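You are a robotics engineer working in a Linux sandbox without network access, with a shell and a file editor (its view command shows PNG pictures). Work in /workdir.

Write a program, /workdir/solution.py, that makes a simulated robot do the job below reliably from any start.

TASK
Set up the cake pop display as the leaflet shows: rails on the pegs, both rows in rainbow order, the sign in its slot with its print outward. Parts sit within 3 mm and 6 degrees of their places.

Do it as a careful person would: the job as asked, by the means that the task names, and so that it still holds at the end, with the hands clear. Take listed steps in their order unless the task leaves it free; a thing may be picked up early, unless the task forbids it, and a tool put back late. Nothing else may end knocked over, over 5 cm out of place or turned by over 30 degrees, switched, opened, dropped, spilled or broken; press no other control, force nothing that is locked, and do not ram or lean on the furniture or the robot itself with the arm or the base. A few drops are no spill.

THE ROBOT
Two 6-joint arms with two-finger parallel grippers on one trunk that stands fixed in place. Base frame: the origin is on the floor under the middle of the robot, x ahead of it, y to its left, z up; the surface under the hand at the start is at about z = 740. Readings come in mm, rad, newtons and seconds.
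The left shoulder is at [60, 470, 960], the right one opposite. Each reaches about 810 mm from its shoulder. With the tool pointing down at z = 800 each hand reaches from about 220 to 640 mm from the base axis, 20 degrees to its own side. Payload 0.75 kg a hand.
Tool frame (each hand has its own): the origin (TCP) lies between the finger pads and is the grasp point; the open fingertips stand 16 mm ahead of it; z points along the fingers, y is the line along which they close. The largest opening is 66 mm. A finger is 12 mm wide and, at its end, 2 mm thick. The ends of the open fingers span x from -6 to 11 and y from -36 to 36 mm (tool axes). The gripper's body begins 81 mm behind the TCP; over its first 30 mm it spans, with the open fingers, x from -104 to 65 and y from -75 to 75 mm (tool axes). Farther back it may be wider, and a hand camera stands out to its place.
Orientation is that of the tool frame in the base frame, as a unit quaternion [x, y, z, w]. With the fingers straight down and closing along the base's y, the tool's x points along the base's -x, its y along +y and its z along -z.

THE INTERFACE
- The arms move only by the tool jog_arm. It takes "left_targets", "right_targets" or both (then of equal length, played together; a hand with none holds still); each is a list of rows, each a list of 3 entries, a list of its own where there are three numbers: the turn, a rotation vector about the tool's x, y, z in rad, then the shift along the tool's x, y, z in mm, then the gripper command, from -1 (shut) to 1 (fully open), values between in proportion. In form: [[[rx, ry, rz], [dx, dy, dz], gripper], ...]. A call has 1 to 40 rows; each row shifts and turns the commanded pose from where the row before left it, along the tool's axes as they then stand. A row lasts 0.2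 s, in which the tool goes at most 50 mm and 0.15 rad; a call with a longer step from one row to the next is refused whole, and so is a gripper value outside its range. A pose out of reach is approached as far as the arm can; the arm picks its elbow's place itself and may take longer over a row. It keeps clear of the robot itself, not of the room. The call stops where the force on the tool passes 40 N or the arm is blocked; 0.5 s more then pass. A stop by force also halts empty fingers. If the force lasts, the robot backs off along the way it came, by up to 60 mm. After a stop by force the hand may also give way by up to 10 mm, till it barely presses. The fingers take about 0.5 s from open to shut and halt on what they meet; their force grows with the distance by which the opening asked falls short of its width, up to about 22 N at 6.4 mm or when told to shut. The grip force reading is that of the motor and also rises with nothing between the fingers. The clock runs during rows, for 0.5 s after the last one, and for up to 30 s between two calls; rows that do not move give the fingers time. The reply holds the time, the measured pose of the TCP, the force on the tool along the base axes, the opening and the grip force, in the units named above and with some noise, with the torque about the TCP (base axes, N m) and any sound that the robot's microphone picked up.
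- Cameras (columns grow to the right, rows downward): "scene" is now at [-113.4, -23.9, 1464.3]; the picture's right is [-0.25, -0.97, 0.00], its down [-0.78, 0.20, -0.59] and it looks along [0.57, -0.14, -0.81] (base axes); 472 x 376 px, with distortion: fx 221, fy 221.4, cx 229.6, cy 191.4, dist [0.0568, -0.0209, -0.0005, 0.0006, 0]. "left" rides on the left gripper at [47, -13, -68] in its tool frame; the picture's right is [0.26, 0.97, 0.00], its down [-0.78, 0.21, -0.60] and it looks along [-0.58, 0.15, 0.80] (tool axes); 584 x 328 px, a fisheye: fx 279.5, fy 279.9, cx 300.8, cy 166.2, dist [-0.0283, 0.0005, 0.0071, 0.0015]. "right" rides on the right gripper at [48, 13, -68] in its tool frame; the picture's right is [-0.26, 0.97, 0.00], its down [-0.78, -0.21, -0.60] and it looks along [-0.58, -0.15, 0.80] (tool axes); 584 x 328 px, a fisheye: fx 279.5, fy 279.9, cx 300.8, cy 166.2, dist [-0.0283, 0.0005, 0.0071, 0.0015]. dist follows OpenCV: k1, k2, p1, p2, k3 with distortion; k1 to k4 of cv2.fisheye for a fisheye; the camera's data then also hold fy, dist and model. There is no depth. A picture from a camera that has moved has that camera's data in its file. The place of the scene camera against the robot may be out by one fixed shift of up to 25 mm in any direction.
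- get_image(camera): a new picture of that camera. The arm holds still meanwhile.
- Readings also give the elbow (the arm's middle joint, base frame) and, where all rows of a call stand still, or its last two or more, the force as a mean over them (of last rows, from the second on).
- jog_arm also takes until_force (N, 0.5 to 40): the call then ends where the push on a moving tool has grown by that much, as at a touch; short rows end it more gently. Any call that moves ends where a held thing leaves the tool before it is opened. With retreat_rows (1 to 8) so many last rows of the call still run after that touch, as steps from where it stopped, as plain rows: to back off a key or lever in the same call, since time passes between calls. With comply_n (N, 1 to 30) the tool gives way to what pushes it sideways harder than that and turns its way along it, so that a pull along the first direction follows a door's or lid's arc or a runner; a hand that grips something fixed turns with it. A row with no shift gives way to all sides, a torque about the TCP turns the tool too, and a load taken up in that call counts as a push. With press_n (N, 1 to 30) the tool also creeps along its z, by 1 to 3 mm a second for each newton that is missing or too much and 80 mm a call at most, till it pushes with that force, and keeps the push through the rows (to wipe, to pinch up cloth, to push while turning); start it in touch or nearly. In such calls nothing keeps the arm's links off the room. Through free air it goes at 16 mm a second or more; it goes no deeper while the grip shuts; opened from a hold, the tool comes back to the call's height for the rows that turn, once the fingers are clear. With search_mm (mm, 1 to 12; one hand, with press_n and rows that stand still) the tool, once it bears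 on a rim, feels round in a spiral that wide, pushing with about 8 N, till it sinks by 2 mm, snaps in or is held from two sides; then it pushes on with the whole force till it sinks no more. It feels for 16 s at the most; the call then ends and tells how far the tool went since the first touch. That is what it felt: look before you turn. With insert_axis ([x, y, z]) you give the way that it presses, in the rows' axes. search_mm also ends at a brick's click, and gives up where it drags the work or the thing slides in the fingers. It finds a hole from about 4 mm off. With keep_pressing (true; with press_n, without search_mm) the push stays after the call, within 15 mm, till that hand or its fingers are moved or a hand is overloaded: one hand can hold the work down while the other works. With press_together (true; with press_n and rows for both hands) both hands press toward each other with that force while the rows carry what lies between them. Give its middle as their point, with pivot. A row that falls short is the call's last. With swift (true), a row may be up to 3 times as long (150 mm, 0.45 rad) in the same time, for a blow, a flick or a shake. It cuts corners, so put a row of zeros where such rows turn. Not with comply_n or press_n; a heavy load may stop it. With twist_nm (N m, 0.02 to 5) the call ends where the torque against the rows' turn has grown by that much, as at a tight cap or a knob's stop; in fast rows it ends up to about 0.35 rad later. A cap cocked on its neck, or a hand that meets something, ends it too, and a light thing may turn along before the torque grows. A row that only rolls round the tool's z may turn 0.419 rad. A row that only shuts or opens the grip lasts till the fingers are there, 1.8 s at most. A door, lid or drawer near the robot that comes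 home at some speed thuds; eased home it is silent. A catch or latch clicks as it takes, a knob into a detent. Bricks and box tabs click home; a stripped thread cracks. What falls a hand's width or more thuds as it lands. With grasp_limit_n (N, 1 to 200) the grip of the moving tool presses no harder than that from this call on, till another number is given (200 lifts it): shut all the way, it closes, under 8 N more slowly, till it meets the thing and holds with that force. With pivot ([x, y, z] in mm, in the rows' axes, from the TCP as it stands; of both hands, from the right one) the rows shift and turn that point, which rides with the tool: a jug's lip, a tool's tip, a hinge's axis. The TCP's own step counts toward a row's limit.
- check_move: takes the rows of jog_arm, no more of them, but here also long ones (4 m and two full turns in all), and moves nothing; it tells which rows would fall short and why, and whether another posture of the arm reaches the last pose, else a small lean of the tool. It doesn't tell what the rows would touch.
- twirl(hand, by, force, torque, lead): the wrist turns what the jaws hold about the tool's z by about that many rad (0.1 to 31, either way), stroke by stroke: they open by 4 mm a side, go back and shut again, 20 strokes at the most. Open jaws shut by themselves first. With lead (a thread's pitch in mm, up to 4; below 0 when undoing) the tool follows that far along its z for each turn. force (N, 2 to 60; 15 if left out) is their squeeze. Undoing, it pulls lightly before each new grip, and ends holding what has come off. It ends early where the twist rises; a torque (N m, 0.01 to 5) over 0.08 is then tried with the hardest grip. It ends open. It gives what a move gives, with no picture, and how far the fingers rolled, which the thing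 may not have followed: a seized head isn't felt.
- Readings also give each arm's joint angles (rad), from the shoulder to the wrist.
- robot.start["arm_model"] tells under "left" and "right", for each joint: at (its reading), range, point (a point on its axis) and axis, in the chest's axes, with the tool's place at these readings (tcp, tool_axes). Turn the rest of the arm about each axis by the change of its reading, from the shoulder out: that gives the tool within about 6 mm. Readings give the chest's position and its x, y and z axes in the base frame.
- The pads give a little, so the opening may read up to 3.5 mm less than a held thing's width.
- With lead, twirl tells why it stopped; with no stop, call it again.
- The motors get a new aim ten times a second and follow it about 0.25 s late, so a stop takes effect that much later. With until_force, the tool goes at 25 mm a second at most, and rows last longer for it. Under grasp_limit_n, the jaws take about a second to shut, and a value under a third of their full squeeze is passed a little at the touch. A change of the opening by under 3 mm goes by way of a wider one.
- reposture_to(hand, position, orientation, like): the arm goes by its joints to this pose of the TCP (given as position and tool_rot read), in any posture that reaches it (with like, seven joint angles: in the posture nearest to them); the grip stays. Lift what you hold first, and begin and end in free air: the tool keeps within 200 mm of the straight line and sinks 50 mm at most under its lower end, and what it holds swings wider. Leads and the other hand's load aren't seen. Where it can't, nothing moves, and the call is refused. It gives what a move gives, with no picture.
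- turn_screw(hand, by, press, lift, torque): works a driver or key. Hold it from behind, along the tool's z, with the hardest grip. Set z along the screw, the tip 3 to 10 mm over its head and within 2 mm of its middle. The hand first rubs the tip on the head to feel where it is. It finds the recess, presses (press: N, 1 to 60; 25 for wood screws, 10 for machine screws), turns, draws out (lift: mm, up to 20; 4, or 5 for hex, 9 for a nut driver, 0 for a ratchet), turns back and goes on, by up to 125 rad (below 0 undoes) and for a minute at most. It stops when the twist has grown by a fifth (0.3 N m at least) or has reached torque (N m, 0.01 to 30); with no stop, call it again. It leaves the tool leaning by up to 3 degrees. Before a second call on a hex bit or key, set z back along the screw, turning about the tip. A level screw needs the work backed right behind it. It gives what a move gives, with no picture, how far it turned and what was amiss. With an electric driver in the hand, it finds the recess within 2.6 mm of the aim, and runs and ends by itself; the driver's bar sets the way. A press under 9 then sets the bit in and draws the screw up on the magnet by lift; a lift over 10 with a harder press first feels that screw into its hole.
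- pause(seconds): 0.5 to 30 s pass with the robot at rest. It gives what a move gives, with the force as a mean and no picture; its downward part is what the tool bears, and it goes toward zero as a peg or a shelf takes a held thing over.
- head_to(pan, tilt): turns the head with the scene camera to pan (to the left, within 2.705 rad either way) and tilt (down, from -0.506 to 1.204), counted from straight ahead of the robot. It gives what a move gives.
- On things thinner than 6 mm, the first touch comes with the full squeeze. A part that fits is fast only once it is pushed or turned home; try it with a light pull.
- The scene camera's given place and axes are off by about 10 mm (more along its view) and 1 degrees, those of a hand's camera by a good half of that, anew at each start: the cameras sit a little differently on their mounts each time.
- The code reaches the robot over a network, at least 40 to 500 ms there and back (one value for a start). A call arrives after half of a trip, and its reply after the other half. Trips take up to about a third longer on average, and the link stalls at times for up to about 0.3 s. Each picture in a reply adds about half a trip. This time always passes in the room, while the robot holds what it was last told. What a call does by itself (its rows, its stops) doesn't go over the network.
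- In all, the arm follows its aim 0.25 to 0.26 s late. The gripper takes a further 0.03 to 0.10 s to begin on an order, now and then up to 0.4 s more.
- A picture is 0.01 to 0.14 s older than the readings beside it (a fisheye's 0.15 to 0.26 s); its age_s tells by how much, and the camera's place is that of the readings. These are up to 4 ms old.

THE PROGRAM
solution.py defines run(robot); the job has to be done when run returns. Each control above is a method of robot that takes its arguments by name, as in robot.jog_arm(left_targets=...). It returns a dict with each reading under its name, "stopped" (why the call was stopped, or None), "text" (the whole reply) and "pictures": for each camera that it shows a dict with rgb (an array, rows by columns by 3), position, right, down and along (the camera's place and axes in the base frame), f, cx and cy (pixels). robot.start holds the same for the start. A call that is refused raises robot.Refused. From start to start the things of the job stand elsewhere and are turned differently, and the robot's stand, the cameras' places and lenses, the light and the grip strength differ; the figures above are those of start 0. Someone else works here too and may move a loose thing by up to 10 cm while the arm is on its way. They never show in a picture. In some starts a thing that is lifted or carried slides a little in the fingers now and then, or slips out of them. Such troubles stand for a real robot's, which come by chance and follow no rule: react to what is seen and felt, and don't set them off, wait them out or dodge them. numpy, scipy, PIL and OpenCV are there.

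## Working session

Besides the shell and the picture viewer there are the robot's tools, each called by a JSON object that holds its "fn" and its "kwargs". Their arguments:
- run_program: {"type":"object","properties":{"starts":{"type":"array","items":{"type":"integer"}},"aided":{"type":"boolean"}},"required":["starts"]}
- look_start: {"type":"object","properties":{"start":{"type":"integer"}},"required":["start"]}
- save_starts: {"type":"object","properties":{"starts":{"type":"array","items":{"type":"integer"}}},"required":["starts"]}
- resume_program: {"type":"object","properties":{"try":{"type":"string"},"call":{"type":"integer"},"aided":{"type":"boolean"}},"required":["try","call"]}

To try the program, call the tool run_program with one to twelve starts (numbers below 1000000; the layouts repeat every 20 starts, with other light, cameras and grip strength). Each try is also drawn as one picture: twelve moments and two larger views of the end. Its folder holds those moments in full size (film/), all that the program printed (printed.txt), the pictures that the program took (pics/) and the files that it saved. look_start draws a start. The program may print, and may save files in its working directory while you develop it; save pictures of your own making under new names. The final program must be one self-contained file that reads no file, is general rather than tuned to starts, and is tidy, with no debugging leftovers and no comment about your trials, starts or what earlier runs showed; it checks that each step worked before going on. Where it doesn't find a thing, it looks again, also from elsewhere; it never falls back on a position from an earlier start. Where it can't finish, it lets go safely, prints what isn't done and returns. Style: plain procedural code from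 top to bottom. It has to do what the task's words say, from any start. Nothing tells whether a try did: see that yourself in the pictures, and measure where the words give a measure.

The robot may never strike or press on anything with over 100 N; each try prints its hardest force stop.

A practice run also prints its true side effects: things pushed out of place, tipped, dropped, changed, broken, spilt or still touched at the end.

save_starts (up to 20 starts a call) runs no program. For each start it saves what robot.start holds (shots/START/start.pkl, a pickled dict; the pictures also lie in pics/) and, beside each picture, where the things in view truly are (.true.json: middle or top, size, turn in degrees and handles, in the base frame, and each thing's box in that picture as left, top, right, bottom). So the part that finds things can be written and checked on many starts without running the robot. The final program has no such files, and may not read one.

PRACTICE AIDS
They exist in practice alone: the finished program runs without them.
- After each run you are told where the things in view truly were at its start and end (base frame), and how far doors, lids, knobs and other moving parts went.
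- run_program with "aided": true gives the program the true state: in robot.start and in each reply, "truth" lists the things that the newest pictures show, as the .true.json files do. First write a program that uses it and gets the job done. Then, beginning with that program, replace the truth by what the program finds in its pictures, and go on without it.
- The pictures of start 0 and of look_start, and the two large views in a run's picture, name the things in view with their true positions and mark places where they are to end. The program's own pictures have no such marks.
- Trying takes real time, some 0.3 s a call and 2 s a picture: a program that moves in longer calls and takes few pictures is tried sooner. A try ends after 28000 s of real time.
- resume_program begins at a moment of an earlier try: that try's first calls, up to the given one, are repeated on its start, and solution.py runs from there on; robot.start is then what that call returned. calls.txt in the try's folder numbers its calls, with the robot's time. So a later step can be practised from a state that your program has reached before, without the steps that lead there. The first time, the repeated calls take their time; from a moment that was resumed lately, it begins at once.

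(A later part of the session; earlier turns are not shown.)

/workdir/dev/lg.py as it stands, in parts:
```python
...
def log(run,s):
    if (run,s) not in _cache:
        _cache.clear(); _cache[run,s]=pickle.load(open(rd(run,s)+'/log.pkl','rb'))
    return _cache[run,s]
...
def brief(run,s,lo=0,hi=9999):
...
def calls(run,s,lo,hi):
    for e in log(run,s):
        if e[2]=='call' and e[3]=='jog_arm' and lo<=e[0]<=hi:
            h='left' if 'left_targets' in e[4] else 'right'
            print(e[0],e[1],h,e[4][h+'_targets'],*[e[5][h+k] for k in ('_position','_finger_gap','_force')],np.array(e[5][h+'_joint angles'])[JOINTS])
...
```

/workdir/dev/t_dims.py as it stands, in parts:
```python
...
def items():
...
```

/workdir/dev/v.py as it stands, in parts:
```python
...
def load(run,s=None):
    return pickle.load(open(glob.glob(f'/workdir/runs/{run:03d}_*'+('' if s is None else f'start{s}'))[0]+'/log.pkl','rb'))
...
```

{"fn": "run_program", "kwargs": {"starts": [60,61,62,63,64,65,66,67,68,69,70,71]}}

```text
start 60: the program ran to its end; ended at 594 s after 447 calls; force stops 0; side effects: none; picture: runs/014_start60/film.png
truly, at the start (base frame, mm): stepped display stand middle [488.0, -50.0, 794.0], turned -88.0 degrees; wooden rail middle [362.0, -54.0, 760.0], turned -88.0 degrees; wooden rail middle [294.0, -56.0, 760.0], turned -88.0 degrees; red cake pop middle [396.0, 181.0, 805.0], turned -88.0 degrees; orange cake pop middle [394.0, 241.0, 805.0], turned -88.0 degrees; yellow cake pop middle [517.0, 185.0, 805.0], turned -88.0 degrees; green cake pop middle [454.0, 243.0, 805.0], turned -88.0 degrees; blue cake pop middle [456.0, 183.0, 805.0], turned -88.0 degrees; purple cake pop middle [514.0, 245.0, 805.0], turned -88.0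 degrees; red cake pop middle [471.0, -281.0, 805.0], turned -88.0 degrees; orange cake pop middle [473.0, -341.0, 805.0], turned -88.0 degrees; yellow cake pop middle [531.0, -279.0, 805.0], turned -88.0 degrees; green cake pop middle [533.0, -339.0, 805.0], turned -88.0 degrees; blue cake pop middle [411.0, -283.0, 805.0], turned -88.0 degrees; purple cake pop middle [413.0, -343.0, 805.0], turned -88.0 degrees; name sign middle [319.0, -327.0, 774.0], turned -88.0 degrees
truly, at the end (base frame, mm): stepped display stand middle [488.0, -50.0, 794.0], turned -88.0 degrees; wooden rail middle [534.0, -49.0, 836.0], turned -88.0 degrees; wooden rail middle [476.0, -51.0, 794.0], turned -88.0 degrees; red cake pop middle [531.0, 64.0, 880.0], turned -128.0 degrees; orange cake pop middle [530.0, 18.0, 880.0], turned -128.0 degrees; yellow cake pop middle [477.0, -30.0, 838.0], turned -118.0 degrees; green cake pop middle [477.0, -75.0, 838.0], turned -139.0 degrees; blue cake pop middle [478.0, -122.0, 838.0], turned -160.0 degrees; purple cake pop middle [478.0, -163.0, 838.0], turned -66.0 degrees; red cake pop middle [474.0, 66.0, 838.0], turned -45.0 degrees; orange cake pop middle [475.0, 20.0, 838.0], turned -45.0 degrees; yellow cake pop middle [535.0, -25.0, 880.0], turned -170.0 degrees; green cake pop middle [534.0, -69.0, 880.0], turned 22.0 degrees; blue cake pop middle [538.0, -115.0, 880.0], turned -75.0 degrees; purple cake pop middle [539.0, -162.0, 880.0], turned -78.0 degrees; name sign middle [432.0, -51.0, 773.0], turned -88.0 degrees
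The display is set up.
t 592.8 calls 447 cpu 51

start 61: the program ran to its end; ended at 555 s after 470 calls; force stops 0; side effects: none; picture: runs/014_start61/film.png
truly, at the start (base frame, mm): stepped display stand middle [489.0, -30.0, 794.0], turned -90.0 degrees; wooden rail middle [363.0, -30.0, 761.0], turned -90.0 degrees; wooden rail middle [295.0, -30.0, 761.0], turned -90.0 degrees; red cake pop middle [408.0, 201.0, 806.0], turned -90.0 degrees; orange cake pop middle [408.0, 263.0, 806.0], turned -90.0 degrees; yellow cake pop middle [528.0, 202.0, 806.0], turned -90.0 degrees; green cake pop middle [468.0, 260.0, 806.0], turned -90.0 degrees; blue cake pop middle [468.0, 200.0, 806.0], turned -90.0 degrees; purple cake pop middle [528.0, 260.0, 806.0], turned -90.0 degrees; red cake pop middle [468.0, -261.0, 805.0], turned -90.0 degrees; orange cake pop middle [468.0, -321.0, 805.0], turned -90.0 degrees; yellow cake pop middle [528.0, -261.0, 805.0], turned -90.0 degrees; green cake pop middle [528.0, -321.0, 805.0], turned -90.0 degrees; blue cake pop middle [408.0, -261.0, 805.0], turned -90.0 degrees; purple cake pop middle [408.0, -321.0, 805.0], turned -90.0 degrees; name sign middle [311.0, -302.0, 774.0], turned -90.0 degrees
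truly, at the end (base frame, mm): stepped display stand middle [489.0, -30.0, 794.0], turned -90.0 degrees; wooden rail middle [534.0, -30.0, 837.0], turned -90.0 degrees; wooden rail middle [476.0, -29.0, 795.0], turned -90.0 degrees; red cake pop middle [537.0, 83.0, 881.0], turned -125.0 degrees; orange cake pop middle [536.0, 37.0, 881.0], turned -122.0 degrees; yellow cake pop middle [478.0, -8.0, 839.0], turned -111.0 degrees; green cake pop middle [476.0, -55.0, 839.0], turned -161.0 degrees; blue cake pop middle [478.0, -100.0, 839.0], turned -136.0 degrees; purple cake pop middle [479.0, -142.0, 839.0], turned -112.0 degrees; red cake pop middle [474.0, 88.0, 839.0], turned -44.0 degrees; orange cake pop middle [479.0, 42.0, 839.0], turned -28.0 degrees; yellow cake pop middle [536.0, -5.0, 881.0], turned -171.0 degrees; green cake pop middle [536.0, -51.0, 881.0], turned 1.0 degrees; blue cake pop middle [537.0, -96.0, 881.0], turned -67.0 degrees; purple cake pop middle [537.0, -143.0, 881.0], turned -53.0 degrees; name sign middle [433.0, -30.0, 773.0], turned -90.0 degrees
Looking again: pop purple 2 could not be lined up
The display is set up.
t 554.3 calls 470 cpu 54

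start 62: the program ran to its end; ended at 760 s after 495 calls; force stops 0; side effects: none; picture: runs/014_start62/film.png
truly, at the start (base frame, mm): stepped display stand middle [495.0, -39.0, 794.0], turned -90.0 degrees; wooden rail middle [369.0, -40.0, 761.0], turned -90.0 degrees; wooden rail middle [301.0, -40.0, 761.0], turned -90.0 degrees; red cake pop middle [412.0, 194.0, 806.0], turned -90.0 degrees; orange cake pop middle [412.0, 254.0, 806.0], turned -90.0 degrees; yellow cake pop middle [532.0, 195.0, 806.0], turned -90.0 degrees; green cake pop middle [471.0, 253.0, 806.0], turned -90.0 degrees; blue cake pop middle [472.0, 195.0, 806.0], turned -90.0 degrees; purple cake pop middle [532.0, 252.0, 806.0], turned -90.0 degrees; red cake pop middle [475.0, -269.0, 805.0], turned -90.0 degrees; orange cake pop middle [476.0, -329.0, 805.0], turned -90.0 degrees; yellow cake pop middle [535.0, -269.0, 805.0], turned -90.0 degrees; green cake pop middle [536.0, -329.0, 805.0], turned -90.0 degrees; blue cake pop middle [415.0, -270.0, 805.0], turned -90.0 degrees; purple cake pop middle [416.0, -330.0, 805.0], turned -90.0 degrees; name sign middle [319.0, -312.0, 774.0], turned -90.0 degrees
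truly, at the end (base frame, mm): stepped display stand middle [495.0, -38.0, 794.0], turned -90.0 degrees; wooden rail middle [540.0, -39.0, 837.0], turned -90.0 degrees; wooden rail middle [483.0, -39.0, 795.0], turned -90.0 degrees; red cake pop middle [542.0, 74.0, 881.0], turned -146.0 degrees; orange cake pop middle [542.0, 28.0, 881.0], turned -146.0 degrees; yellow cake pop middle [485.0, -18.0, 839.0], turned -123.0 degrees; green cake pop middle [485.0, -60.0, 839.0], turned -123.0 degrees; blue cake pop middle [481.0, -110.0, 838.0], turned -154.0 degrees; purple cake pop middle [486.0, -151.0, 838.0], turned -25.0 degrees; red cake pop middle [480.0, 79.0, 839.0], turned -24.0 degrees; orange cake pop middle [483.0, 32.0, 839.0], turned -39.0 degrees; yellow cake pop middle [542.0, -13.0, 881.0], turned -72.0 degrees; green cake pop middle [542.0, -60.0, 881.0], turned 2.0 degrees; blue cake pop middle [543.0, -105.0, 880.0], turned -62.0 degrees; purple cake pop middle [543.0, -152.0, 880.0], turned -51.0 degrees; name sign middle [439.0, -39.0, 773.0], turned -89.0 degrees
Looking again: rail 1 not seen where expected
Looking again: sign has left the fingers
The display is set up.
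t 757.9 calls 495 cpu 58

start 63: the program ran to its end; ended at 567 s after 488 calls; force stops 1, the hardest at 40 N; side effects: none; picture: runs/014_start63/film.png
truly, at the start (base frame, mm): stepped display stand middle [493.0, -53.0, 794.0], turned -87.0 degrees; wooden rail middle [367.0, -59.0, 760.0], turned -87.0 degrees; wooden rail middle [299.0, -62.0, 760.0], turned -87.0 degrees; red cake pop middle [398.0, 177.0, 805.0], turned -87.0 degrees; orange cake pop middle [395.0, 236.0, 805.0], turned -87.0 degrees; yellow cake pop middle [518.0, 182.0, 805.0], turned -87.0 degrees; green cake pop middle [455.0, 239.0, 805.0], turned -87.0 degrees; blue cake pop middle [458.0, 179.0, 805.0], turned -87.0 degrees; purple cake pop middle [515.0, 242.0, 805.0], turned -87.0 degrees; red cake pop middle [479.0, -284.0, 805.0], turned -87.0 degrees; orange cake pop middle [482.0, -344.0, 805.0], turned -87.0 degrees; yellow cake pop middle [539.0, -281.0, 805.0], turned -87.0 degrees; green cake pop middle [542.0, -341.0, 805.0], turned -87.0 degrees; blue cake pop middle [419.0, -287.0, 805.0], turned -87.0 degrees; purple cake pop middle [422.0, -347.0, 805.0], turned -87.0 degrees; name sign middle [328.0, -333.0, 774.0], turned -87.0 degrees
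truly, at the end (base frame, mm): stepped display stand middle [493.0, -53.0, 794.0], turned -87.0 degrees; wooden rail middle [539.0, -51.0, 836.0], turned -87.0 degrees; wooden rail middle [481.0, -53.0, 794.0], turned -87.0 degrees; red cake pop middle [535.0, 62.0, 880.0], turned -128.0 degrees; orange cake pop middle [536.0, 16.0, 880.0], turned -143.0 degrees; yellow cake pop middle [482.0, -32.0, 838.0], turned -119.0 degrees; green cake pop middle [481.0, -78.0, 838.0], turned -149.0 degrees; blue cake pop middle [484.0, -125.0, 838.0], turned -159.0 degrees; purple cake pop middle [485.0, -166.0, 838.0], turned -43.0 degrees; red cake pop middle [477.0, 64.0, 838.0], turned -37.0 degrees; orange cake pop middle [479.0, 18.0, 838.0], turned -46.0 degrees; yellow cake pop middle [539.0, -26.0, 880.0], turned -168.0 degrees; green cake pop middle [542.0, -74.0, 880.0], turned -116.0 degrees; blue cake pop middle [544.0, -117.0, 880.0], turned -73.0 degrees; purple cake pop middle [545.0, -163.0, 880.0], turned -66.0 degrees; name sign middle [437.0, -55.0, 773.0], turned -87.0 degrees
Looking again: rail 2 not seen where expected
Looking again: the right arm stopped: stopped in row 4 (right hand): the force on the tool passed its limit at 40 N (the readings are from after the stop); the commanded pose is now the measured one
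The display is set up.
t 565.9 calls 488 cpu 57

start 64: the program ran to its end; ended at 686 s after 443 calls; force stops 0; side effects: none; picture: runs/014_start64/film.png
truly, at the start (base frame, mm): stepped display stand middle [494.0, -52.0, 794.0], turned -88.0 degrees; wooden rail middle [368.0, -56.0, 760.0], turned -88.0 degrees; wooden rail middle [300.0, -59.0, 760.0], turned -88.0 degrees; red cake pop middle [402.0, 178.0, 805.0], turned -88.0 degrees; orange cake pop middle [400.0, 238.0, 805.0], turned -88.0 degrees; yellow cake pop middle [522.0, 182.0, 805.0], turned -88.0 degrees; green cake pop middle [460.0, 240.0, 805.0], turned -88.0 degrees; blue cake pop middle [462.0, 180.0, 805.0], turned -88.0 degrees; purple cake pop middle [520.0, 242.0, 805.0], turned -88.0 degrees; red cake pop middle [477.0, -284.0, 805.0], turned -88.0 degrees; orange cake pop middle [479.0, -344.0, 805.0], turned -88.0 degrees; yellow cake pop middle [537.0, -282.0, 805.0], turned -88.0 degrees; green cake pop middle [539.0, -342.0, 805.0], turned -88.0 degrees; blue cake pop middle [417.0, -286.0, 805.0], turned -88.0 degrees; purple cake pop middle [419.0, -345.0, 805.0], turned -88.0 degrees; name sign middle [325.0, -330.0, 774.0], turned -88.0 degrees
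truly, at the end (base frame, mm): stepped display stand middle [494.0, -52.0, 794.0], turned -88.0 degrees; wooden rail middle [539.0, -51.0, 836.0], turned -88.0 degrees; wooden rail middle [481.0, -53.0, 794.0], turned -88.0 degrees; red cake pop middle [537.0, 62.0, 880.0], turned -129.0 degrees; orange cake pop middle [537.0, 18.0, 880.0], turned -139.0 degrees; yellow cake pop middle [483.0, -32.0, 838.0], turned -119.0 degrees; green cake pop middle [484.0, -78.0, 838.0], turned -77.0 degrees; blue cake pop middle [483.0, -124.0, 838.0], turned -161.0 degrees; purple cake pop middle [487.0, -166.0, 838.0], turned -50.0 degrees; red cake pop middle [479.0, 64.0, 838.0], turned -37.0 degrees; orange cake pop middle [481.0, 17.0, 838.0], turned -44.0 degrees; yellow cake pop middle [540.0, -26.0, 880.0], turned -170.0 degrees; green cake pop middle [542.0, -72.0, 880.0], turned -8.0 degrees; blue cake pop middle [544.0, -118.0, 880.0], turned -66.0 degrees; purple cake pop middle [545.0, -164.0, 880.0], turned -58.0 degrees; name sign middle [438.0, -55.0, 773.0], turned -88.0 degrees
The display is set up.
t 683.5 calls 443 cpu 52

start 65: the program ran to its end; ended at 630 s after 469 calls; force stops 0; side effects: none; picture: runs/014_start65/film.png
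truly, at the start (base frame, mm): stepped display stand middle [489.0, -30.0, 794.0], turned -90.0 degrees; wooden rail middle [363.0, -30.0, 761.0], turned -90.0 degrees; wooden rail middle [295.0, -30.0, 761.0], turned -90.0 degrees; red cake pop middle [408.0, 201.0, 806.0], turned -90.0 degrees; orange cake pop middle [408.0, 263.0, 806.0], turned -90.0 degrees; yellow cake pop middle [528.0, 202.0, 806.0], turned -90.0 degrees; green cake pop middle [468.0, 260.0, 806.0], turned -90.0 degrees; blue cake pop middle [468.0, 200.0, 806.0], turned -90.0 degrees; purple cake pop middle [528.0, 260.0, 806.0], turned -90.0 degrees; red cake pop middle [468.0, -261.0, 805.0], turned -90.0 degrees; orange cake pop middle [468.0, -321.0, 805.0], turned -90.0 degrees; yellow cake pop middle [528.0, -261.0, 805.0], turned -90.0 degrees; green cake pop middle [528.0, -321.0, 805.0], turned -90.0 degrees; blue cake pop middle [408.0, -261.0, 805.0], turned -90.0 degrees; purple cake pop middle [408.0, -321.0, 805.0], turned -90.0 degrees; name sign middle [311.0, -302.0, 774.0], turned -90.0 degrees
truly, at the end (base frame, mm): stepped display stand middle [489.0, -30.0, 794.0], turned -90.0 degrees; wooden rail middle [535.0, -30.0, 837.0], turned -90.0 degrees; wooden rail middle [477.0, -29.0, 795.0], turned -90.0 degrees; red cake pop middle [537.0, 83.0, 881.0], turned -134.0 degrees; orange cake pop middle [536.0, 37.0, 881.0], turned -121.0 degrees; yellow cake pop middle [478.0, -8.0, 839.0], turned -122.0 degrees; green cake pop middle [478.0, -54.0, 839.0], turned -119.0 degrees; blue cake pop middle [479.0, -100.0, 839.0], turned -141.0 degrees; purple cake pop middle [479.0, -142.0, 839.0], turned -11.0 degrees; red cake pop middle [479.0, 88.0, 839.0], turned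 -40.0 degrees; orange cake pop middle [475.0, 42.0, 839.0], turned -28.0 degrees; yellow cake pop middle [533.0, -5.0, 881.0], turned 4.0 degrees; green cake pop middle [533.0, -51.0, 881.0], turned 1.0 degrees; blue cake pop middle [537.0, -96.0, 881.0], turned -67.0 degrees; purple cake pop middle [537.0, -143.0, 881.0], turned -61.0 degrees; name sign middle [433.0, -30.0, 773.0], turned -90.0 degrees
The display is set up.
t 628.6 calls 469 cpu 50

start 66: the program ran to its end; ended at 544 s after 482 calls; force stops 0; side effects: none; picture: runs/014_start66/film.png
truly, at the start (base frame, mm): stepped display stand middle [496.0, -34.0, 794.0], turned -91.0 degrees; wooden rail middle [370.0, -33.0, 761.0], turned -91.0 degrees; wooden rail middle [302.0, -32.0, 761.0], turned -91.0 degrees; red cake pop middle [418.0, 199.0, 806.0], turned -91.0 degrees; orange cake pop middle [418.0, 260.0, 806.0], turned -91.0 degrees; yellow cake pop middle [538.0, 199.0, 806.0], turned -91.0 degrees; green cake pop middle [478.0, 257.0, 806.0], turned -91.0 degrees; blue cake pop middle [478.0, 200.0, 806.0], turned -91.0 degrees; purple cake pop middle [538.0, 256.0, 806.0], turned -91.0 degrees; red cake pop middle [472.0, -264.0, 805.0], turned -91.0 degrees; orange cake pop middle [471.0, -324.0, 805.0], turned -91.0 degrees; yellow cake pop middle [531.0, -266.0, 805.0], turned -91.0 degrees; green cake pop middle [531.0, -325.0, 805.0], turned -91.0 degrees; blue cake pop middle [412.0, -264.0, 805.0], turned -91.0 degrees; purple cake pop middle [411.0, -324.0, 805.0], turned -91.0 degrees; name sign middle [314.0, -304.0, 774.0], turned -91.0 degrees
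truly, at the end (base frame, mm): stepped display stand middle [496.0, -34.0, 794.0], turned -91.0 degrees; wooden rail middle [541.0, -35.0, 837.0], turned -91.0 degrees; wooden rail middle [484.0, -34.0, 795.0], turned -91.0 degrees; red cake pop middle [545.0, 78.0, 881.0], turned -145.0 degrees; orange cake pop middle [541.0, 32.0, 881.0], turned -144.0 degrees; yellow cake pop middle [486.0, -13.0, 839.0], turned -133.0 degrees; green cake pop middle [483.0, -59.0, 839.0], turned -143.0 degrees; blue cake pop middle [483.0, -105.0, 839.0], turned -154.0 degrees; purple cake pop middle [484.0, -147.0, 838.0], turned -32.0 degrees; red cake pop middle [487.0, 83.0, 839.0], turned -40.0 degrees; orange cake pop middle [486.0, 38.0, 839.0], turned -27.0 degrees; yellow cake pop middle [544.0, -10.0, 881.0], turned -171.0 degrees; green cake pop middle [543.0, -56.0, 881.0], turned 1.0 degrees; blue cake pop middle [543.0, -101.0, 880.0], turned -68.0 degrees; purple cake pop middle [542.0, -148.0, 880.0], turned -50.0 degrees; name sign middle [440.0, -33.0, 773.0], turned -91.0 degrees
The display is set up.
t 542.8 calls 482 cpu 52

start 67: the program ran to its end; ended at 506 s after 416 calls; force stops 0; side effects: none; picture: runs/014_start67/film.png
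truly, at the start (base frame, mm): stepped display stand middle [489.0, -30.0, 794.0], turned -90.0 degrees; wooden rail middle [363.0, -30.0, 761.0], turned -90.0 degrees; wooden rail middle [295.0, -30.0, 761.0], turned -90.0 degrees; red cake pop middle [408.0, 201.0, 806.0], turned -90.0 degrees; orange cake pop middle [408.0, 263.0, 806.0], turned -90.0 degrees; yellow cake pop middle [528.0, 202.0, 806.0], turned -90.0 degrees; green cake pop middle [468.0, 260.0, 806.0], turned -90.0 degrees; blue cake pop middle [468.0, 200.0, 806.0], turned -90.0 degrees; purple cake pop middle [528.0, 260.0, 806.0], turned -90.0 degrees; red cake pop middle [468.0, -261.0, 805.0], turned -90.0 degrees; orange cake pop middle [468.0, -321.0, 805.0], turned -90.0 degrees; yellow cake pop middle [528.0, -261.0, 805.0], turned -90.0 degrees; green cake pop middle [528.0, -321.0, 805.0], turned -90.0 degrees; blue cake pop middle [408.0, -261.0, 805.0], turned -90.0 degrees; purple cake pop middle [408.0, -321.0, 805.0], turned -90.0 degrees; name sign middle [311.0, -302.0, 774.0], turned -90.0 degrees
truly, at the end (base frame, mm): stepped display stand middle [489.0, -29.0, 794.0], turned -90.0 degrees; wooden rail middle [535.0, -30.0, 837.0], turned -90.0 degrees; wooden rail middle [477.0, -29.0, 795.0], turned -90.0 degrees; red cake pop middle [537.0, 83.0, 881.0], turned -125.0 degrees; orange cake pop middle [537.0, 37.0, 881.0], turned -120.0 degrees; yellow cake pop middle [479.0, -8.0, 839.0], turned -148.0 degrees; green cake pop middle [479.0, -54.0, 839.0], turned -141.0 degrees; blue cake pop middle [479.0, -100.0, 839.0], turned -133.0 degrees; purple cake pop middle [479.0, -146.0, 839.0], turned -39.0 degrees; red cake pop middle [478.0, 88.0, 839.0], turned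 -49.0 degrees; orange cake pop middle [478.0, 42.0, 839.0], turned -60.0 degrees; yellow cake pop middle [537.0, -5.0, 881.0], turned -170.0 degrees; green cake pop middle [537.0, -55.0, 881.0], turned 3.0 degrees; blue cake pop middle [537.0, -96.0, 881.0], turned -67.0 degrees; purple cake pop middle [537.0, -143.0, 881.0], turned -51.0 degrees; name sign middle [433.0, -30.0, 773.0], turned -90.0 degrees
The display is set up.
t 504.7 calls 416 cpu 47

start 68: the program ran to its end; ended at 754 s after 492 calls; force stops 0; side effects: none; picture: runs/014_start68/film.png
truly, at the start (base frame, mm): stepped display stand middle [490.0, -35.0, 794.0], turned -89.0 degrees; wooden rail middle [364.0, -38.0, 761.0], turned -89.0 degrees; wooden rail middle [296.0, -39.0, 761.0], turned -89.0 degrees; red cake pop middle [403.0, 195.0, 806.0], turned -89.0 degrees; orange cake pop middle [402.0, 255.0, 806.0], turned -89.0 degrees; yellow cake pop middle [523.0, 198.0, 806.0], turned -89.0 degrees; green cake pop middle [462.0, 255.0, 806.0], turned -89.0 degrees; blue cake pop middle [463.0, 195.0, 806.0], turned -89.0 degrees; purple cake pop middle [522.0, 256.0, 806.0], turned -89.0 degrees; red cake pop middle [474.0, -266.0, 805.0], turned -89.0 degrees; orange cake pop middle [475.0, -326.0, 805.0], turned -89.0 degrees; yellow cake pop middle [534.0, -265.0, 805.0], turned -89.0 degrees; green cake pop middle [535.0, -325.0, 805.0], turned -89.0 degrees; blue cake pop middle [414.0, -268.0, 805.0], turned -89.0 degrees; purple cake pop middle [415.0, -327.0, 805.0], turned -89.0 degrees; name sign middle [318.0, -311.0, 774.0], turned -89.0 degrees
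truly, at the end (base frame, mm): stepped display stand middle [489.0, -34.0, 794.0], turned -89.0 degrees; wooden rail middle [535.0, -34.0, 837.0], turned -89.0 degrees; wooden rail middle [477.0, -34.0, 795.0], turned -89.0 degrees; red cake pop middle [534.0, 79.0, 881.0], turned -142.0 degrees; orange cake pop middle [535.0, 33.0, 881.0], turned -129.0 degrees; yellow cake pop middle [479.0, -13.0, 839.0], turned -130.0 degrees; green cake pop middle [478.0, -59.0, 839.0], turned -128.0 degrees; blue cake pop middle [480.0, -105.0, 839.0], turned -131.0 degrees; purple cake pop middle [482.0, -147.0, 839.0], turned -76.0 degrees; red cake pop middle [472.0, 83.0, 839.0], turned -37.0 degrees; orange cake pop middle [477.0, 37.0, 839.0], turned -38.0 degrees; yellow cake pop middle [536.0, -13.0, 881.0], turned -170.0 degrees; green cake pop middle [538.0, -54.0, 881.0], turned 13.0 degrees; blue cake pop middle [539.0, -100.0, 881.0], turned -73.0 degrees; purple cake pop middle [540.0, -146.0, 880.0], turned -67.0 degrees; name sign middle [434.0, -35.0, 773.0], turned -89.0 degrees
The display is set up.
t 751.6 calls 492 cpu 50

start 69: the program ran to its end; ended at 648 s after 478 calls; force stops 0; side effects: none; picture: runs/014_start69/film.png
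truly, at the start (base frame, mm): stepped display stand middle [489.0, -30.0, 794.0], turned -90.0 degrees; wooden rail middle [363.0, -30.0, 761.0], turned -90.0 degrees; wooden rail middle [295.0, -30.0, 761.0], turned -90.0 degrees; red cake pop middle [408.0, 201.0, 806.0], turned -90.0 degrees; orange cake pop middle [408.0, 263.0, 806.0], turned -90.0 degrees; yellow cake pop middle [528.0, 202.0, 806.0], turned -90.0 degrees; green cake pop middle [468.0, 261.0, 806.0], turned -90.0 degrees; blue cake pop middle [468.0, 201.0, 806.0], turned -90.0 degrees; purple cake pop middle [528.0, 261.0, 806.0], turned -90.0 degrees; red cake pop middle [468.0, -261.0, 805.0], turned -90.0 degrees; orange cake pop middle [468.0, -321.0, 805.0], turned -90.0 degrees; yellow cake pop middle [528.0, -261.0, 805.0], turned -90.0 degrees; green cake pop middle [528.0, -320.0, 805.0], turned -90.0 degrees; blue cake pop middle [408.0, -261.0, 805.0], turned -90.0 degrees; purple cake pop middle [408.0, -321.0, 805.0], turned -90.0 degrees; name sign middle [311.0, -302.0, 774.0], turned -90.0 degrees
truly, at the end (base frame, mm): stepped display stand middle [489.0, -29.0, 794.0], turned -90.0 degrees; wooden rail middle [535.0, -29.0, 837.0], turned -90.0 degrees; wooden rail middle [478.0, -29.0, 795.0], turned -90.0 degrees; red cake pop middle [537.0, 84.0, 881.0], turned -134.0 degrees; orange cake pop middle [538.0, 38.0, 881.0], turned -121.0 degrees; yellow cake pop middle [476.0, -8.0, 839.0], turned -120.0 degrees; green cake pop middle [480.0, -55.0, 839.0], turned -119.0 degrees; blue cake pop middle [478.0, -100.0, 839.0], turned -120.0 degrees; purple cake pop middle [480.0, -142.0, 839.0], turned -13.0 degrees; red cake pop middle [478.0, 88.0, 839.0], turned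 -46.0 degrees; orange cake pop middle [478.0, 42.0, 839.0], turned -27.0 degrees; yellow cake pop middle [538.0, -4.0, 881.0], turned -170.0 degrees; green cake pop middle [537.0, -54.0, 881.0], turned 4.0 degrees; blue cake pop middle [538.0, -96.0, 880.0], turned -67.0 degrees; purple cake pop middle [538.0, -142.0, 880.0], turned -63.0 degrees; name sign middle [433.0, -29.0, 773.0], turned -90.0 degrees
The display is set up.
t 646.2 calls 478 cpu 49

start 70: the program ran to its end; ended at 518 s after 452 calls; force stops 0; side effects: none; picture: runs/014_start70/film.png
truly, at the start (base frame, mm): stepped display stand middle [489.0, -30.0, 794.0], turned -90.0 degrees; wooden rail middle [363.0, -30.0, 761.0], turned -90.0 degrees; wooden rail middle [295.0, -30.0, 761.0], turned -90.0 degrees; red cake pop middle [408.0, 201.0, 806.0], turned -90.0 degrees; orange cake pop middle [408.0, 263.0, 806.0], turned -90.0 degrees; yellow cake pop middle [528.0, 202.0, 806.0], turned -90.0 degrees; green cake pop middle [468.0, 261.0, 806.0], turned -90.0 degrees; blue cake pop middle [468.0, 201.0, 806.0], turned -90.0 degrees; purple cake pop middle [528.0, 261.0, 806.0], turned -90.0 degrees; red cake pop middle [468.0, -261.0, 805.0], turned -90.0 degrees; orange cake pop middle [468.0, -321.0, 805.0], turned -90.0 degrees; yellow cake pop middle [528.0, -261.0, 805.0], turned -90.0 degrees; green cake pop middle [528.0, -320.0, 805.0], turned -90.0 degrees; blue cake pop middle [408.0, -261.0, 805.0], turned -90.0 degrees; purple cake pop middle [408.0, -321.0, 805.0], turned -90.0 degrees; name sign middle [311.0, -302.0, 774.0], turned -90.0 degrees
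truly, at the end (base frame, mm): stepped display stand middle [489.0, -30.0, 794.0], turned -90.0 degrees; wooden rail middle [534.0, -30.0, 837.0], turned -90.0 degrees; wooden rail middle [476.0, -29.0, 795.0], turned -90.0 degrees; red cake pop middle [536.0, 83.0, 881.0], turned -134.0 degrees; orange cake pop middle [536.0, 37.0, 881.0], turned -131.0 degrees; yellow cake pop middle [479.0, -8.0, 839.0], turned -124.0 degrees; green cake pop middle [477.0, -55.0, 839.0], turned -121.0 degrees; blue cake pop middle [478.0, -98.0, 839.0], turned -132.0 degrees; purple cake pop middle [478.0, -142.0, 839.0], turned 2.0 degrees; red cake pop middle [478.0, 88.0, 839.0], turned -39.0 degrees; orange cake pop middle [478.0, 42.0, 839.0], turned -28.0 degrees; yellow cake pop middle [537.0, -5.0, 881.0], turned -171.0 degrees; green cake pop middle [536.0, -51.0, 881.0], turned 2.0 degrees; blue cake pop middle [537.0, -97.0, 881.0], turned -67.0 degrees; purple cake pop middle [537.0, -143.0, 881.0], turned -61.0 degrees; name sign middle [433.0, -30.0, 773.0], turned -90.0 degrees
Looking again: rail 2 not seen where expected
The display is set up.
t 517.7 calls 452 cpu 52

start 71: the program ran to its end; ended at 518 s after 439 calls; force stops 0; side effects: none; picture: runs/014_start71/film.png
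truly, at the start (base frame, mm): stepped display stand middle [489.0, -48.0, 794.0], turned -89.0 degrees; wooden rail middle [363.0, -49.0, 760.0], turned -89.0 degrees; wooden rail middle [295.0, -50.0, 760.0], turned -89.0 degrees; red cake pop middle [402.0, 185.0, 805.0], turned -89.0 degrees; orange cake pop middle [402.0, 245.0, 805.0], turned -89.0 degrees; yellow cake pop middle [523.0, 186.0, 805.0], turned -89.0 degrees; green cake pop middle [462.0, 245.0, 805.0], turned -89.0 degrees; blue cake pop middle [462.0, 185.0, 805.0], turned -89.0 degrees; purple cake pop middle [522.0, 246.0, 805.0], turned -89.0 degrees; red cake pop middle [467.0, -278.0, 805.0], turned -89.0 degrees; orange cake pop middle [468.0, -338.0, 805.0], turned -89.0 degrees; yellow cake pop middle [527.0, -278.0, 805.0], turned -89.0 degrees; green cake pop middle [528.0, -338.0, 805.0], turned -89.0 degrees; blue cake pop middle [407.0, -279.0, 805.0], turned -89.0 degrees; purple cake pop middle [408.0, -339.0, 805.0], turned -89.0 degrees; name sign middle [314.0, -322.0, 774.0], turned -89.0 degrees
truly, at the end (base frame, mm): stepped display stand middle [489.0, -48.0, 794.0], turned -89.0 degrees; wooden rail middle [535.0, -48.0, 836.0], turned -89.0 degrees; wooden rail middle [477.0, -48.0, 794.0], turned -89.0 degrees; red cake pop middle [535.0, 66.0, 880.0], turned -130.0 degrees; orange cake pop middle [536.0, 19.0, 880.0], turned -139.0 degrees; yellow cake pop middle [479.0, -27.0, 838.0], turned -130.0 degrees; green cake pop middle [478.0, -73.0, 838.0], turned -142.0 degrees; blue cake pop middle [480.0, -119.0, 838.0], turned -152.0 degrees; purple cake pop middle [480.0, -161.0, 838.0], turned -91.0 degrees; red cake pop middle [477.0, 69.0, 838.0], turned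 -50.0 degrees; orange cake pop middle [477.0, 23.0, 838.0], turned -48.0 degrees; yellow cake pop middle [537.0, -22.0, 880.0], turned -159.0 degrees; green cake pop middle [537.0, -70.0, 880.0], turned -110.0 degrees; blue cake pop middle [537.0, -116.0, 880.0], turned -76.0 degrees; purple cake pop middle [538.0, -161.0, 880.0], turned -78.0 degrees; name sign middle [433.0, -49.0, 773.0], turned -89.0 degrees
The display is set up.
t 517.5 calls 439 cpu 52
```

```bash
cd /workdir/dev; cat > a.py <<'E'
exec(open('lg.py').read())
for s in (61,62,63):
    for e in log(14,s):
        if e[2]=='trouble' and 'not seen' not in e[3]:
            b=[x[0] for x in log(14,s) if x[2]=='bring' and x[0]<=e[0]][-1]
            brief(14,s,b,e[0]+22)
            if s==63: calls(14,s,e[0]-8,e[0]+2)
E
python a.py; ls ../runs/014_start63/film; python -c "
import json;d=json.load(open('/workdir/shots/1/pics/000_scene.true.json'));print(d.keys());print(d['things'][3]);print({k:v for k,v in d.items() if k!='things'})"
```

```text
61  71 #218seated(0.0,0.0,0.0)
#218 t254 pop purple 2->rail 2 -115 left g8/52: 82 G(0.2,-0.4,0.7) 71 G(-0.0,0.1,1.1) gap28.5 [#225 ease [-0.4 -0.   0.2] [-2.  5. -2.] [-69. -36.   0.]] [#226 ease [-0.4  0.3  9. ] [-4.  4.  3.] [-69. -36.   0.]] 100/85 100/83 L(-4.6,5.7,17.5|91) [#231 trouble pop purple 2 could not be lined up] [#235 survey [] {'stand': (0.88), 'block 1': (0.91), 'block 2': (0.95), 'rest': (0.76)}] [#237 views {'rail 1': [(0.98), (0.83), (0.89)], 'rail 2': [(0.7), (0.5), (0.71)], 'sign': [(0.66), (0.55), (0.7)], 'pop red 1': [(0.86), (0.5), (0.86)], 'pop red 2': [(0.84), (0.71), (0.78)], 'pop orange 1': [(0.84), (0.79), (0.81)], 'pop orange 2': [(0.87), (0.5), (0.88)], 'pop yellow 1': [(0.85), (0.59), (0.59)], 'pop yellow 2': [(0.86), (0.5), (0.83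)], 'pop green 1': [(0.86), (0.62), (0.83)], 'pop green 2': [(0.86), (0.51), (0.46)], 'pop blue 1': [(0.86), (0.5), (0.83)], 'pop blue 2': [(0.84), (0.69), (0.81)], 'pop purple 1': [(0.86), (0.5), (0.85)]}] [#237 lost []] 100/86 100/85 L(-0.3,-11.1,10.9|116) L(-1.3,0.2,3.9|1) L(0.1,0.5,4.5|6) 100/84 L(0.5,1.3,3.7|1) L(0.1,0.7,4.4|2) 100/85 L(0.7,0.6,4.3|6) L(0.0,-0.0,5.3|7) 100/86 L(0.3,0.1,5.1|9) 100/86 #250bite(0.7,-0.4,7.3) 100/85 #252down(0.3,-0.3,-3.8)
62  89 #444seated(-0.0,0.0,-0.8)
#444 t683 sign->stand 0 right g20/34: 67 G(-0.2,-0.6,1.0) 47 G(0.6,-0.5,0.6) gap4.7 [#452 trouble sign has left the fingers] [#454 survey [] {'stand': (0.79), 'block 1': (0.93), 'block 2': (0.72), 'rest': (0.77)}] [#456 views {'rail 1': [(0.92), (0.79), (0.88)], 'rail 2': [(0.65), (0.82), (0.79)], 'pop red 1': [(0.82), (0.77), (0.79)], 'pop red 2': [(0.85), (0.87), (0.86)], 'pop orange 1': [(0.8), (0.7), (0.81)], 'pop orange 2': [(0.58), (0.85), (0.68)], 'pop yellow 1': [(0.69), (0.86), (0.86)], 'pop yellow 2': [(0.82), (0.56), (0.56)], 'pop green 1': [(0.7), (0.77), (0.85)], 'pop green 2': [(0.86), (0.77), (0.76)], 'pop blue 1': [(0.86), (0.84), (0.72)], 'pop blue 2': [(0.84), (0.76), (0.85)], 'pop purple 1': [(0.76), (0.77), (0.66)], 'pop purple 2': [(0.84), (0.75), (0.84)]}] [#456 lost ['sign']] [#459 try sign stand [-67.   1.   4.] 0.46 True] [#459 try sign rest [ 2. -1.  7.] 0.48 True] [#463 try sign stand [-68.  -1.   6.] 0.38 True] [#463 try sign rest [ 2. -4.  8.] 0.6 True] [#463 regain sign True rest [ 325. -314.  757.]]
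#464 t715 sign->stand 0 right g20/34: 79 G(0.7,-1.0,-1.7) G(0.2,-0.9,-1.1) 60 G(0.7,-0.5,-1.0) gap4.7
63  [#12 views {'rail 1': [(0.7), (0.88), (0.93)], 'rail 2': [(0.72), (0.91), (0.89)], 'sign': [(0.74), (0.5), (0.88)], 'pop red 1': [(0.53), (0.71), (0.5)], 'pop red 2': [(0.87), (0.59), (0.86)], 'pop orange 1': [(0.87), (0.82), (0.5)], 'pop orange 2': [(0.87), (0.62), (0.67)], 'pop yellow 1': [(0.87), (0.78), (0.81)], 'pop yellow 2': [(0.79), (0.65), (0.67)], 'pop green 1': [(0.86), (0.87), (0.68)], 'pop green 2': [(0.86), (0.48), (0.85)], 'pop blue 1': [(0.85), (0.79), (0.81)], 'pop blue 2': [(0.86), (0.5), (0.87)], 'pop purple 1': [(0.86), (0.65), (0.81)], 'pop purple 2': [(0.88), (0.5), (0.54)]}] [#12 lost []]
#12 t16 rail 2->stand 0 right g2/54: 93 G(-7.0,-5.7,-18.5) G(-7.1,-5.8,-18.4) G(-7.5,-5.9,-18.2) [#19 trouble the right arm stopped: stopped in row 4 (right hand): the force on the tool passed its limit at 40 N (the readings are from after the stop); the commanded pose is now the measured one] [#21 survey ['rail 1'] {'stand': (0.77), 'rail 1': (0.13), 'rail 2': (0.69), 'block 1': (0.97), 'block 2': (0.87), 'rest': (0.76)}] [#23 views {'rail 1': [(0.7), (0.89), (0.9)], 'rail 2': [(0.69), (0.91), (0.93)], 'sign': [(0.77), (0.5), (0.85)], 'pop red 1': [(0.72), (0.71), (0.5)], 'pop red 2': [(0.87), (0.67), (0.6)], 'pop orange 1': [(0.87), (0.9), (0.5)], 'pop orange 2': [(0.87), (0.62), (0.84)], 'pop yellow 1': [(0.87), (0.79), (0.81)], 'pop yellow 2': [(0.86), (0.65), (0.71)], 'pop green 1': [(0.86), (0.87), (0.64)], 'pop green 2': [(0.86), (0.48), (0.85)], 'pop blue 1': [(0.85), (0.75), (0.78)], 'pop blue 2': [(0.86), (0.5), (0.87)], 'pop purple 1': [(0.86), (0.65), (0.81)], 'pop purple 2': [(0.88), (0.5), (0.57)]}] [#23 lost []]
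#23 t31 rail 2->stand 0 right g14/37: 95 G(1.7,0.8,3.7) G(-0.9,-0.7,-1.4) 94 G(-0.4,-0.7,-0.3) G(0.3,0.9,2.2) G(-0.7,-0.5,-2.1) G(0.5,0.7,2.9) G(-0.4,-0.9,-3.6) G(-0.3,-0.1,-0.2) 93 G(-0.4,-0.5,-1.3) gap27.4 60/68 88/73
13 20.6 right 12 [324.9, -35.4, 808.5] 54.0 [-3.0, -3.8, 1.4] [ 0.98  0.61  1.56  0.17  0.78 -0.8 ]
15 22.1 right 3 [326.5, -32.7, 795.0] 54.0 [-4.3, -6.5, 1.6] [ 0.98  0.64  1.55  0.18  0.75 -0.81]
16 23.3 right 3 [333.0, -20.5, 787.4] 53.5 [-5.4, -9.7, 19.0] [ 0.98  0.68  1.51  0.19  0.72 -0.8 ]
17 24.5 right 3 [333.1, -20.4, 787.3] 53.6 [-6.2, -9.9, 24.9] [ 0.98  0.68  1.51  0.19  0.72 -0.8 ]
18 25.9 right 4 [333.5, -20.3, 787.1] 53.1 [-7.5, -12.1, 33.8] [ 0.98  0.68  1.51  0.18  0.72 -0.8 ]
19 27.7 right 4 [333.0, -19.5, 787.6] 56.0 [-2.3, -2.8, 1.7] [ 0.98  0.68  1.51  0.18  0.72 -0.8 ]
20 30.7 right 12 [233.6, -276.8, 1062.8] 65.9 [3.1, 3.5, 1.7] [ 0.84 -0.56  2.11  0.    1.24 -0.01]
00_0s.png
01_28s.png
02_47s.png
03_81s.png
04_103s.png
05_145s.png
06_184s.png
07_262s.png
08_326s.png
09_446s.png
10_527s.png
11_567s.png
dict_keys(['time_s', 'things'])
{'name': 'red cake pop', 'centre': [408.0, 201.0, 806.0], 'size': [30.0, 28.0, 103.0], 'yaw': -90.0, 'tilt': 2, 'foot_top_z': [754.0, 858.0], 'box': [163, 187, 172, 205]}
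{'time_s': 0.0}
```

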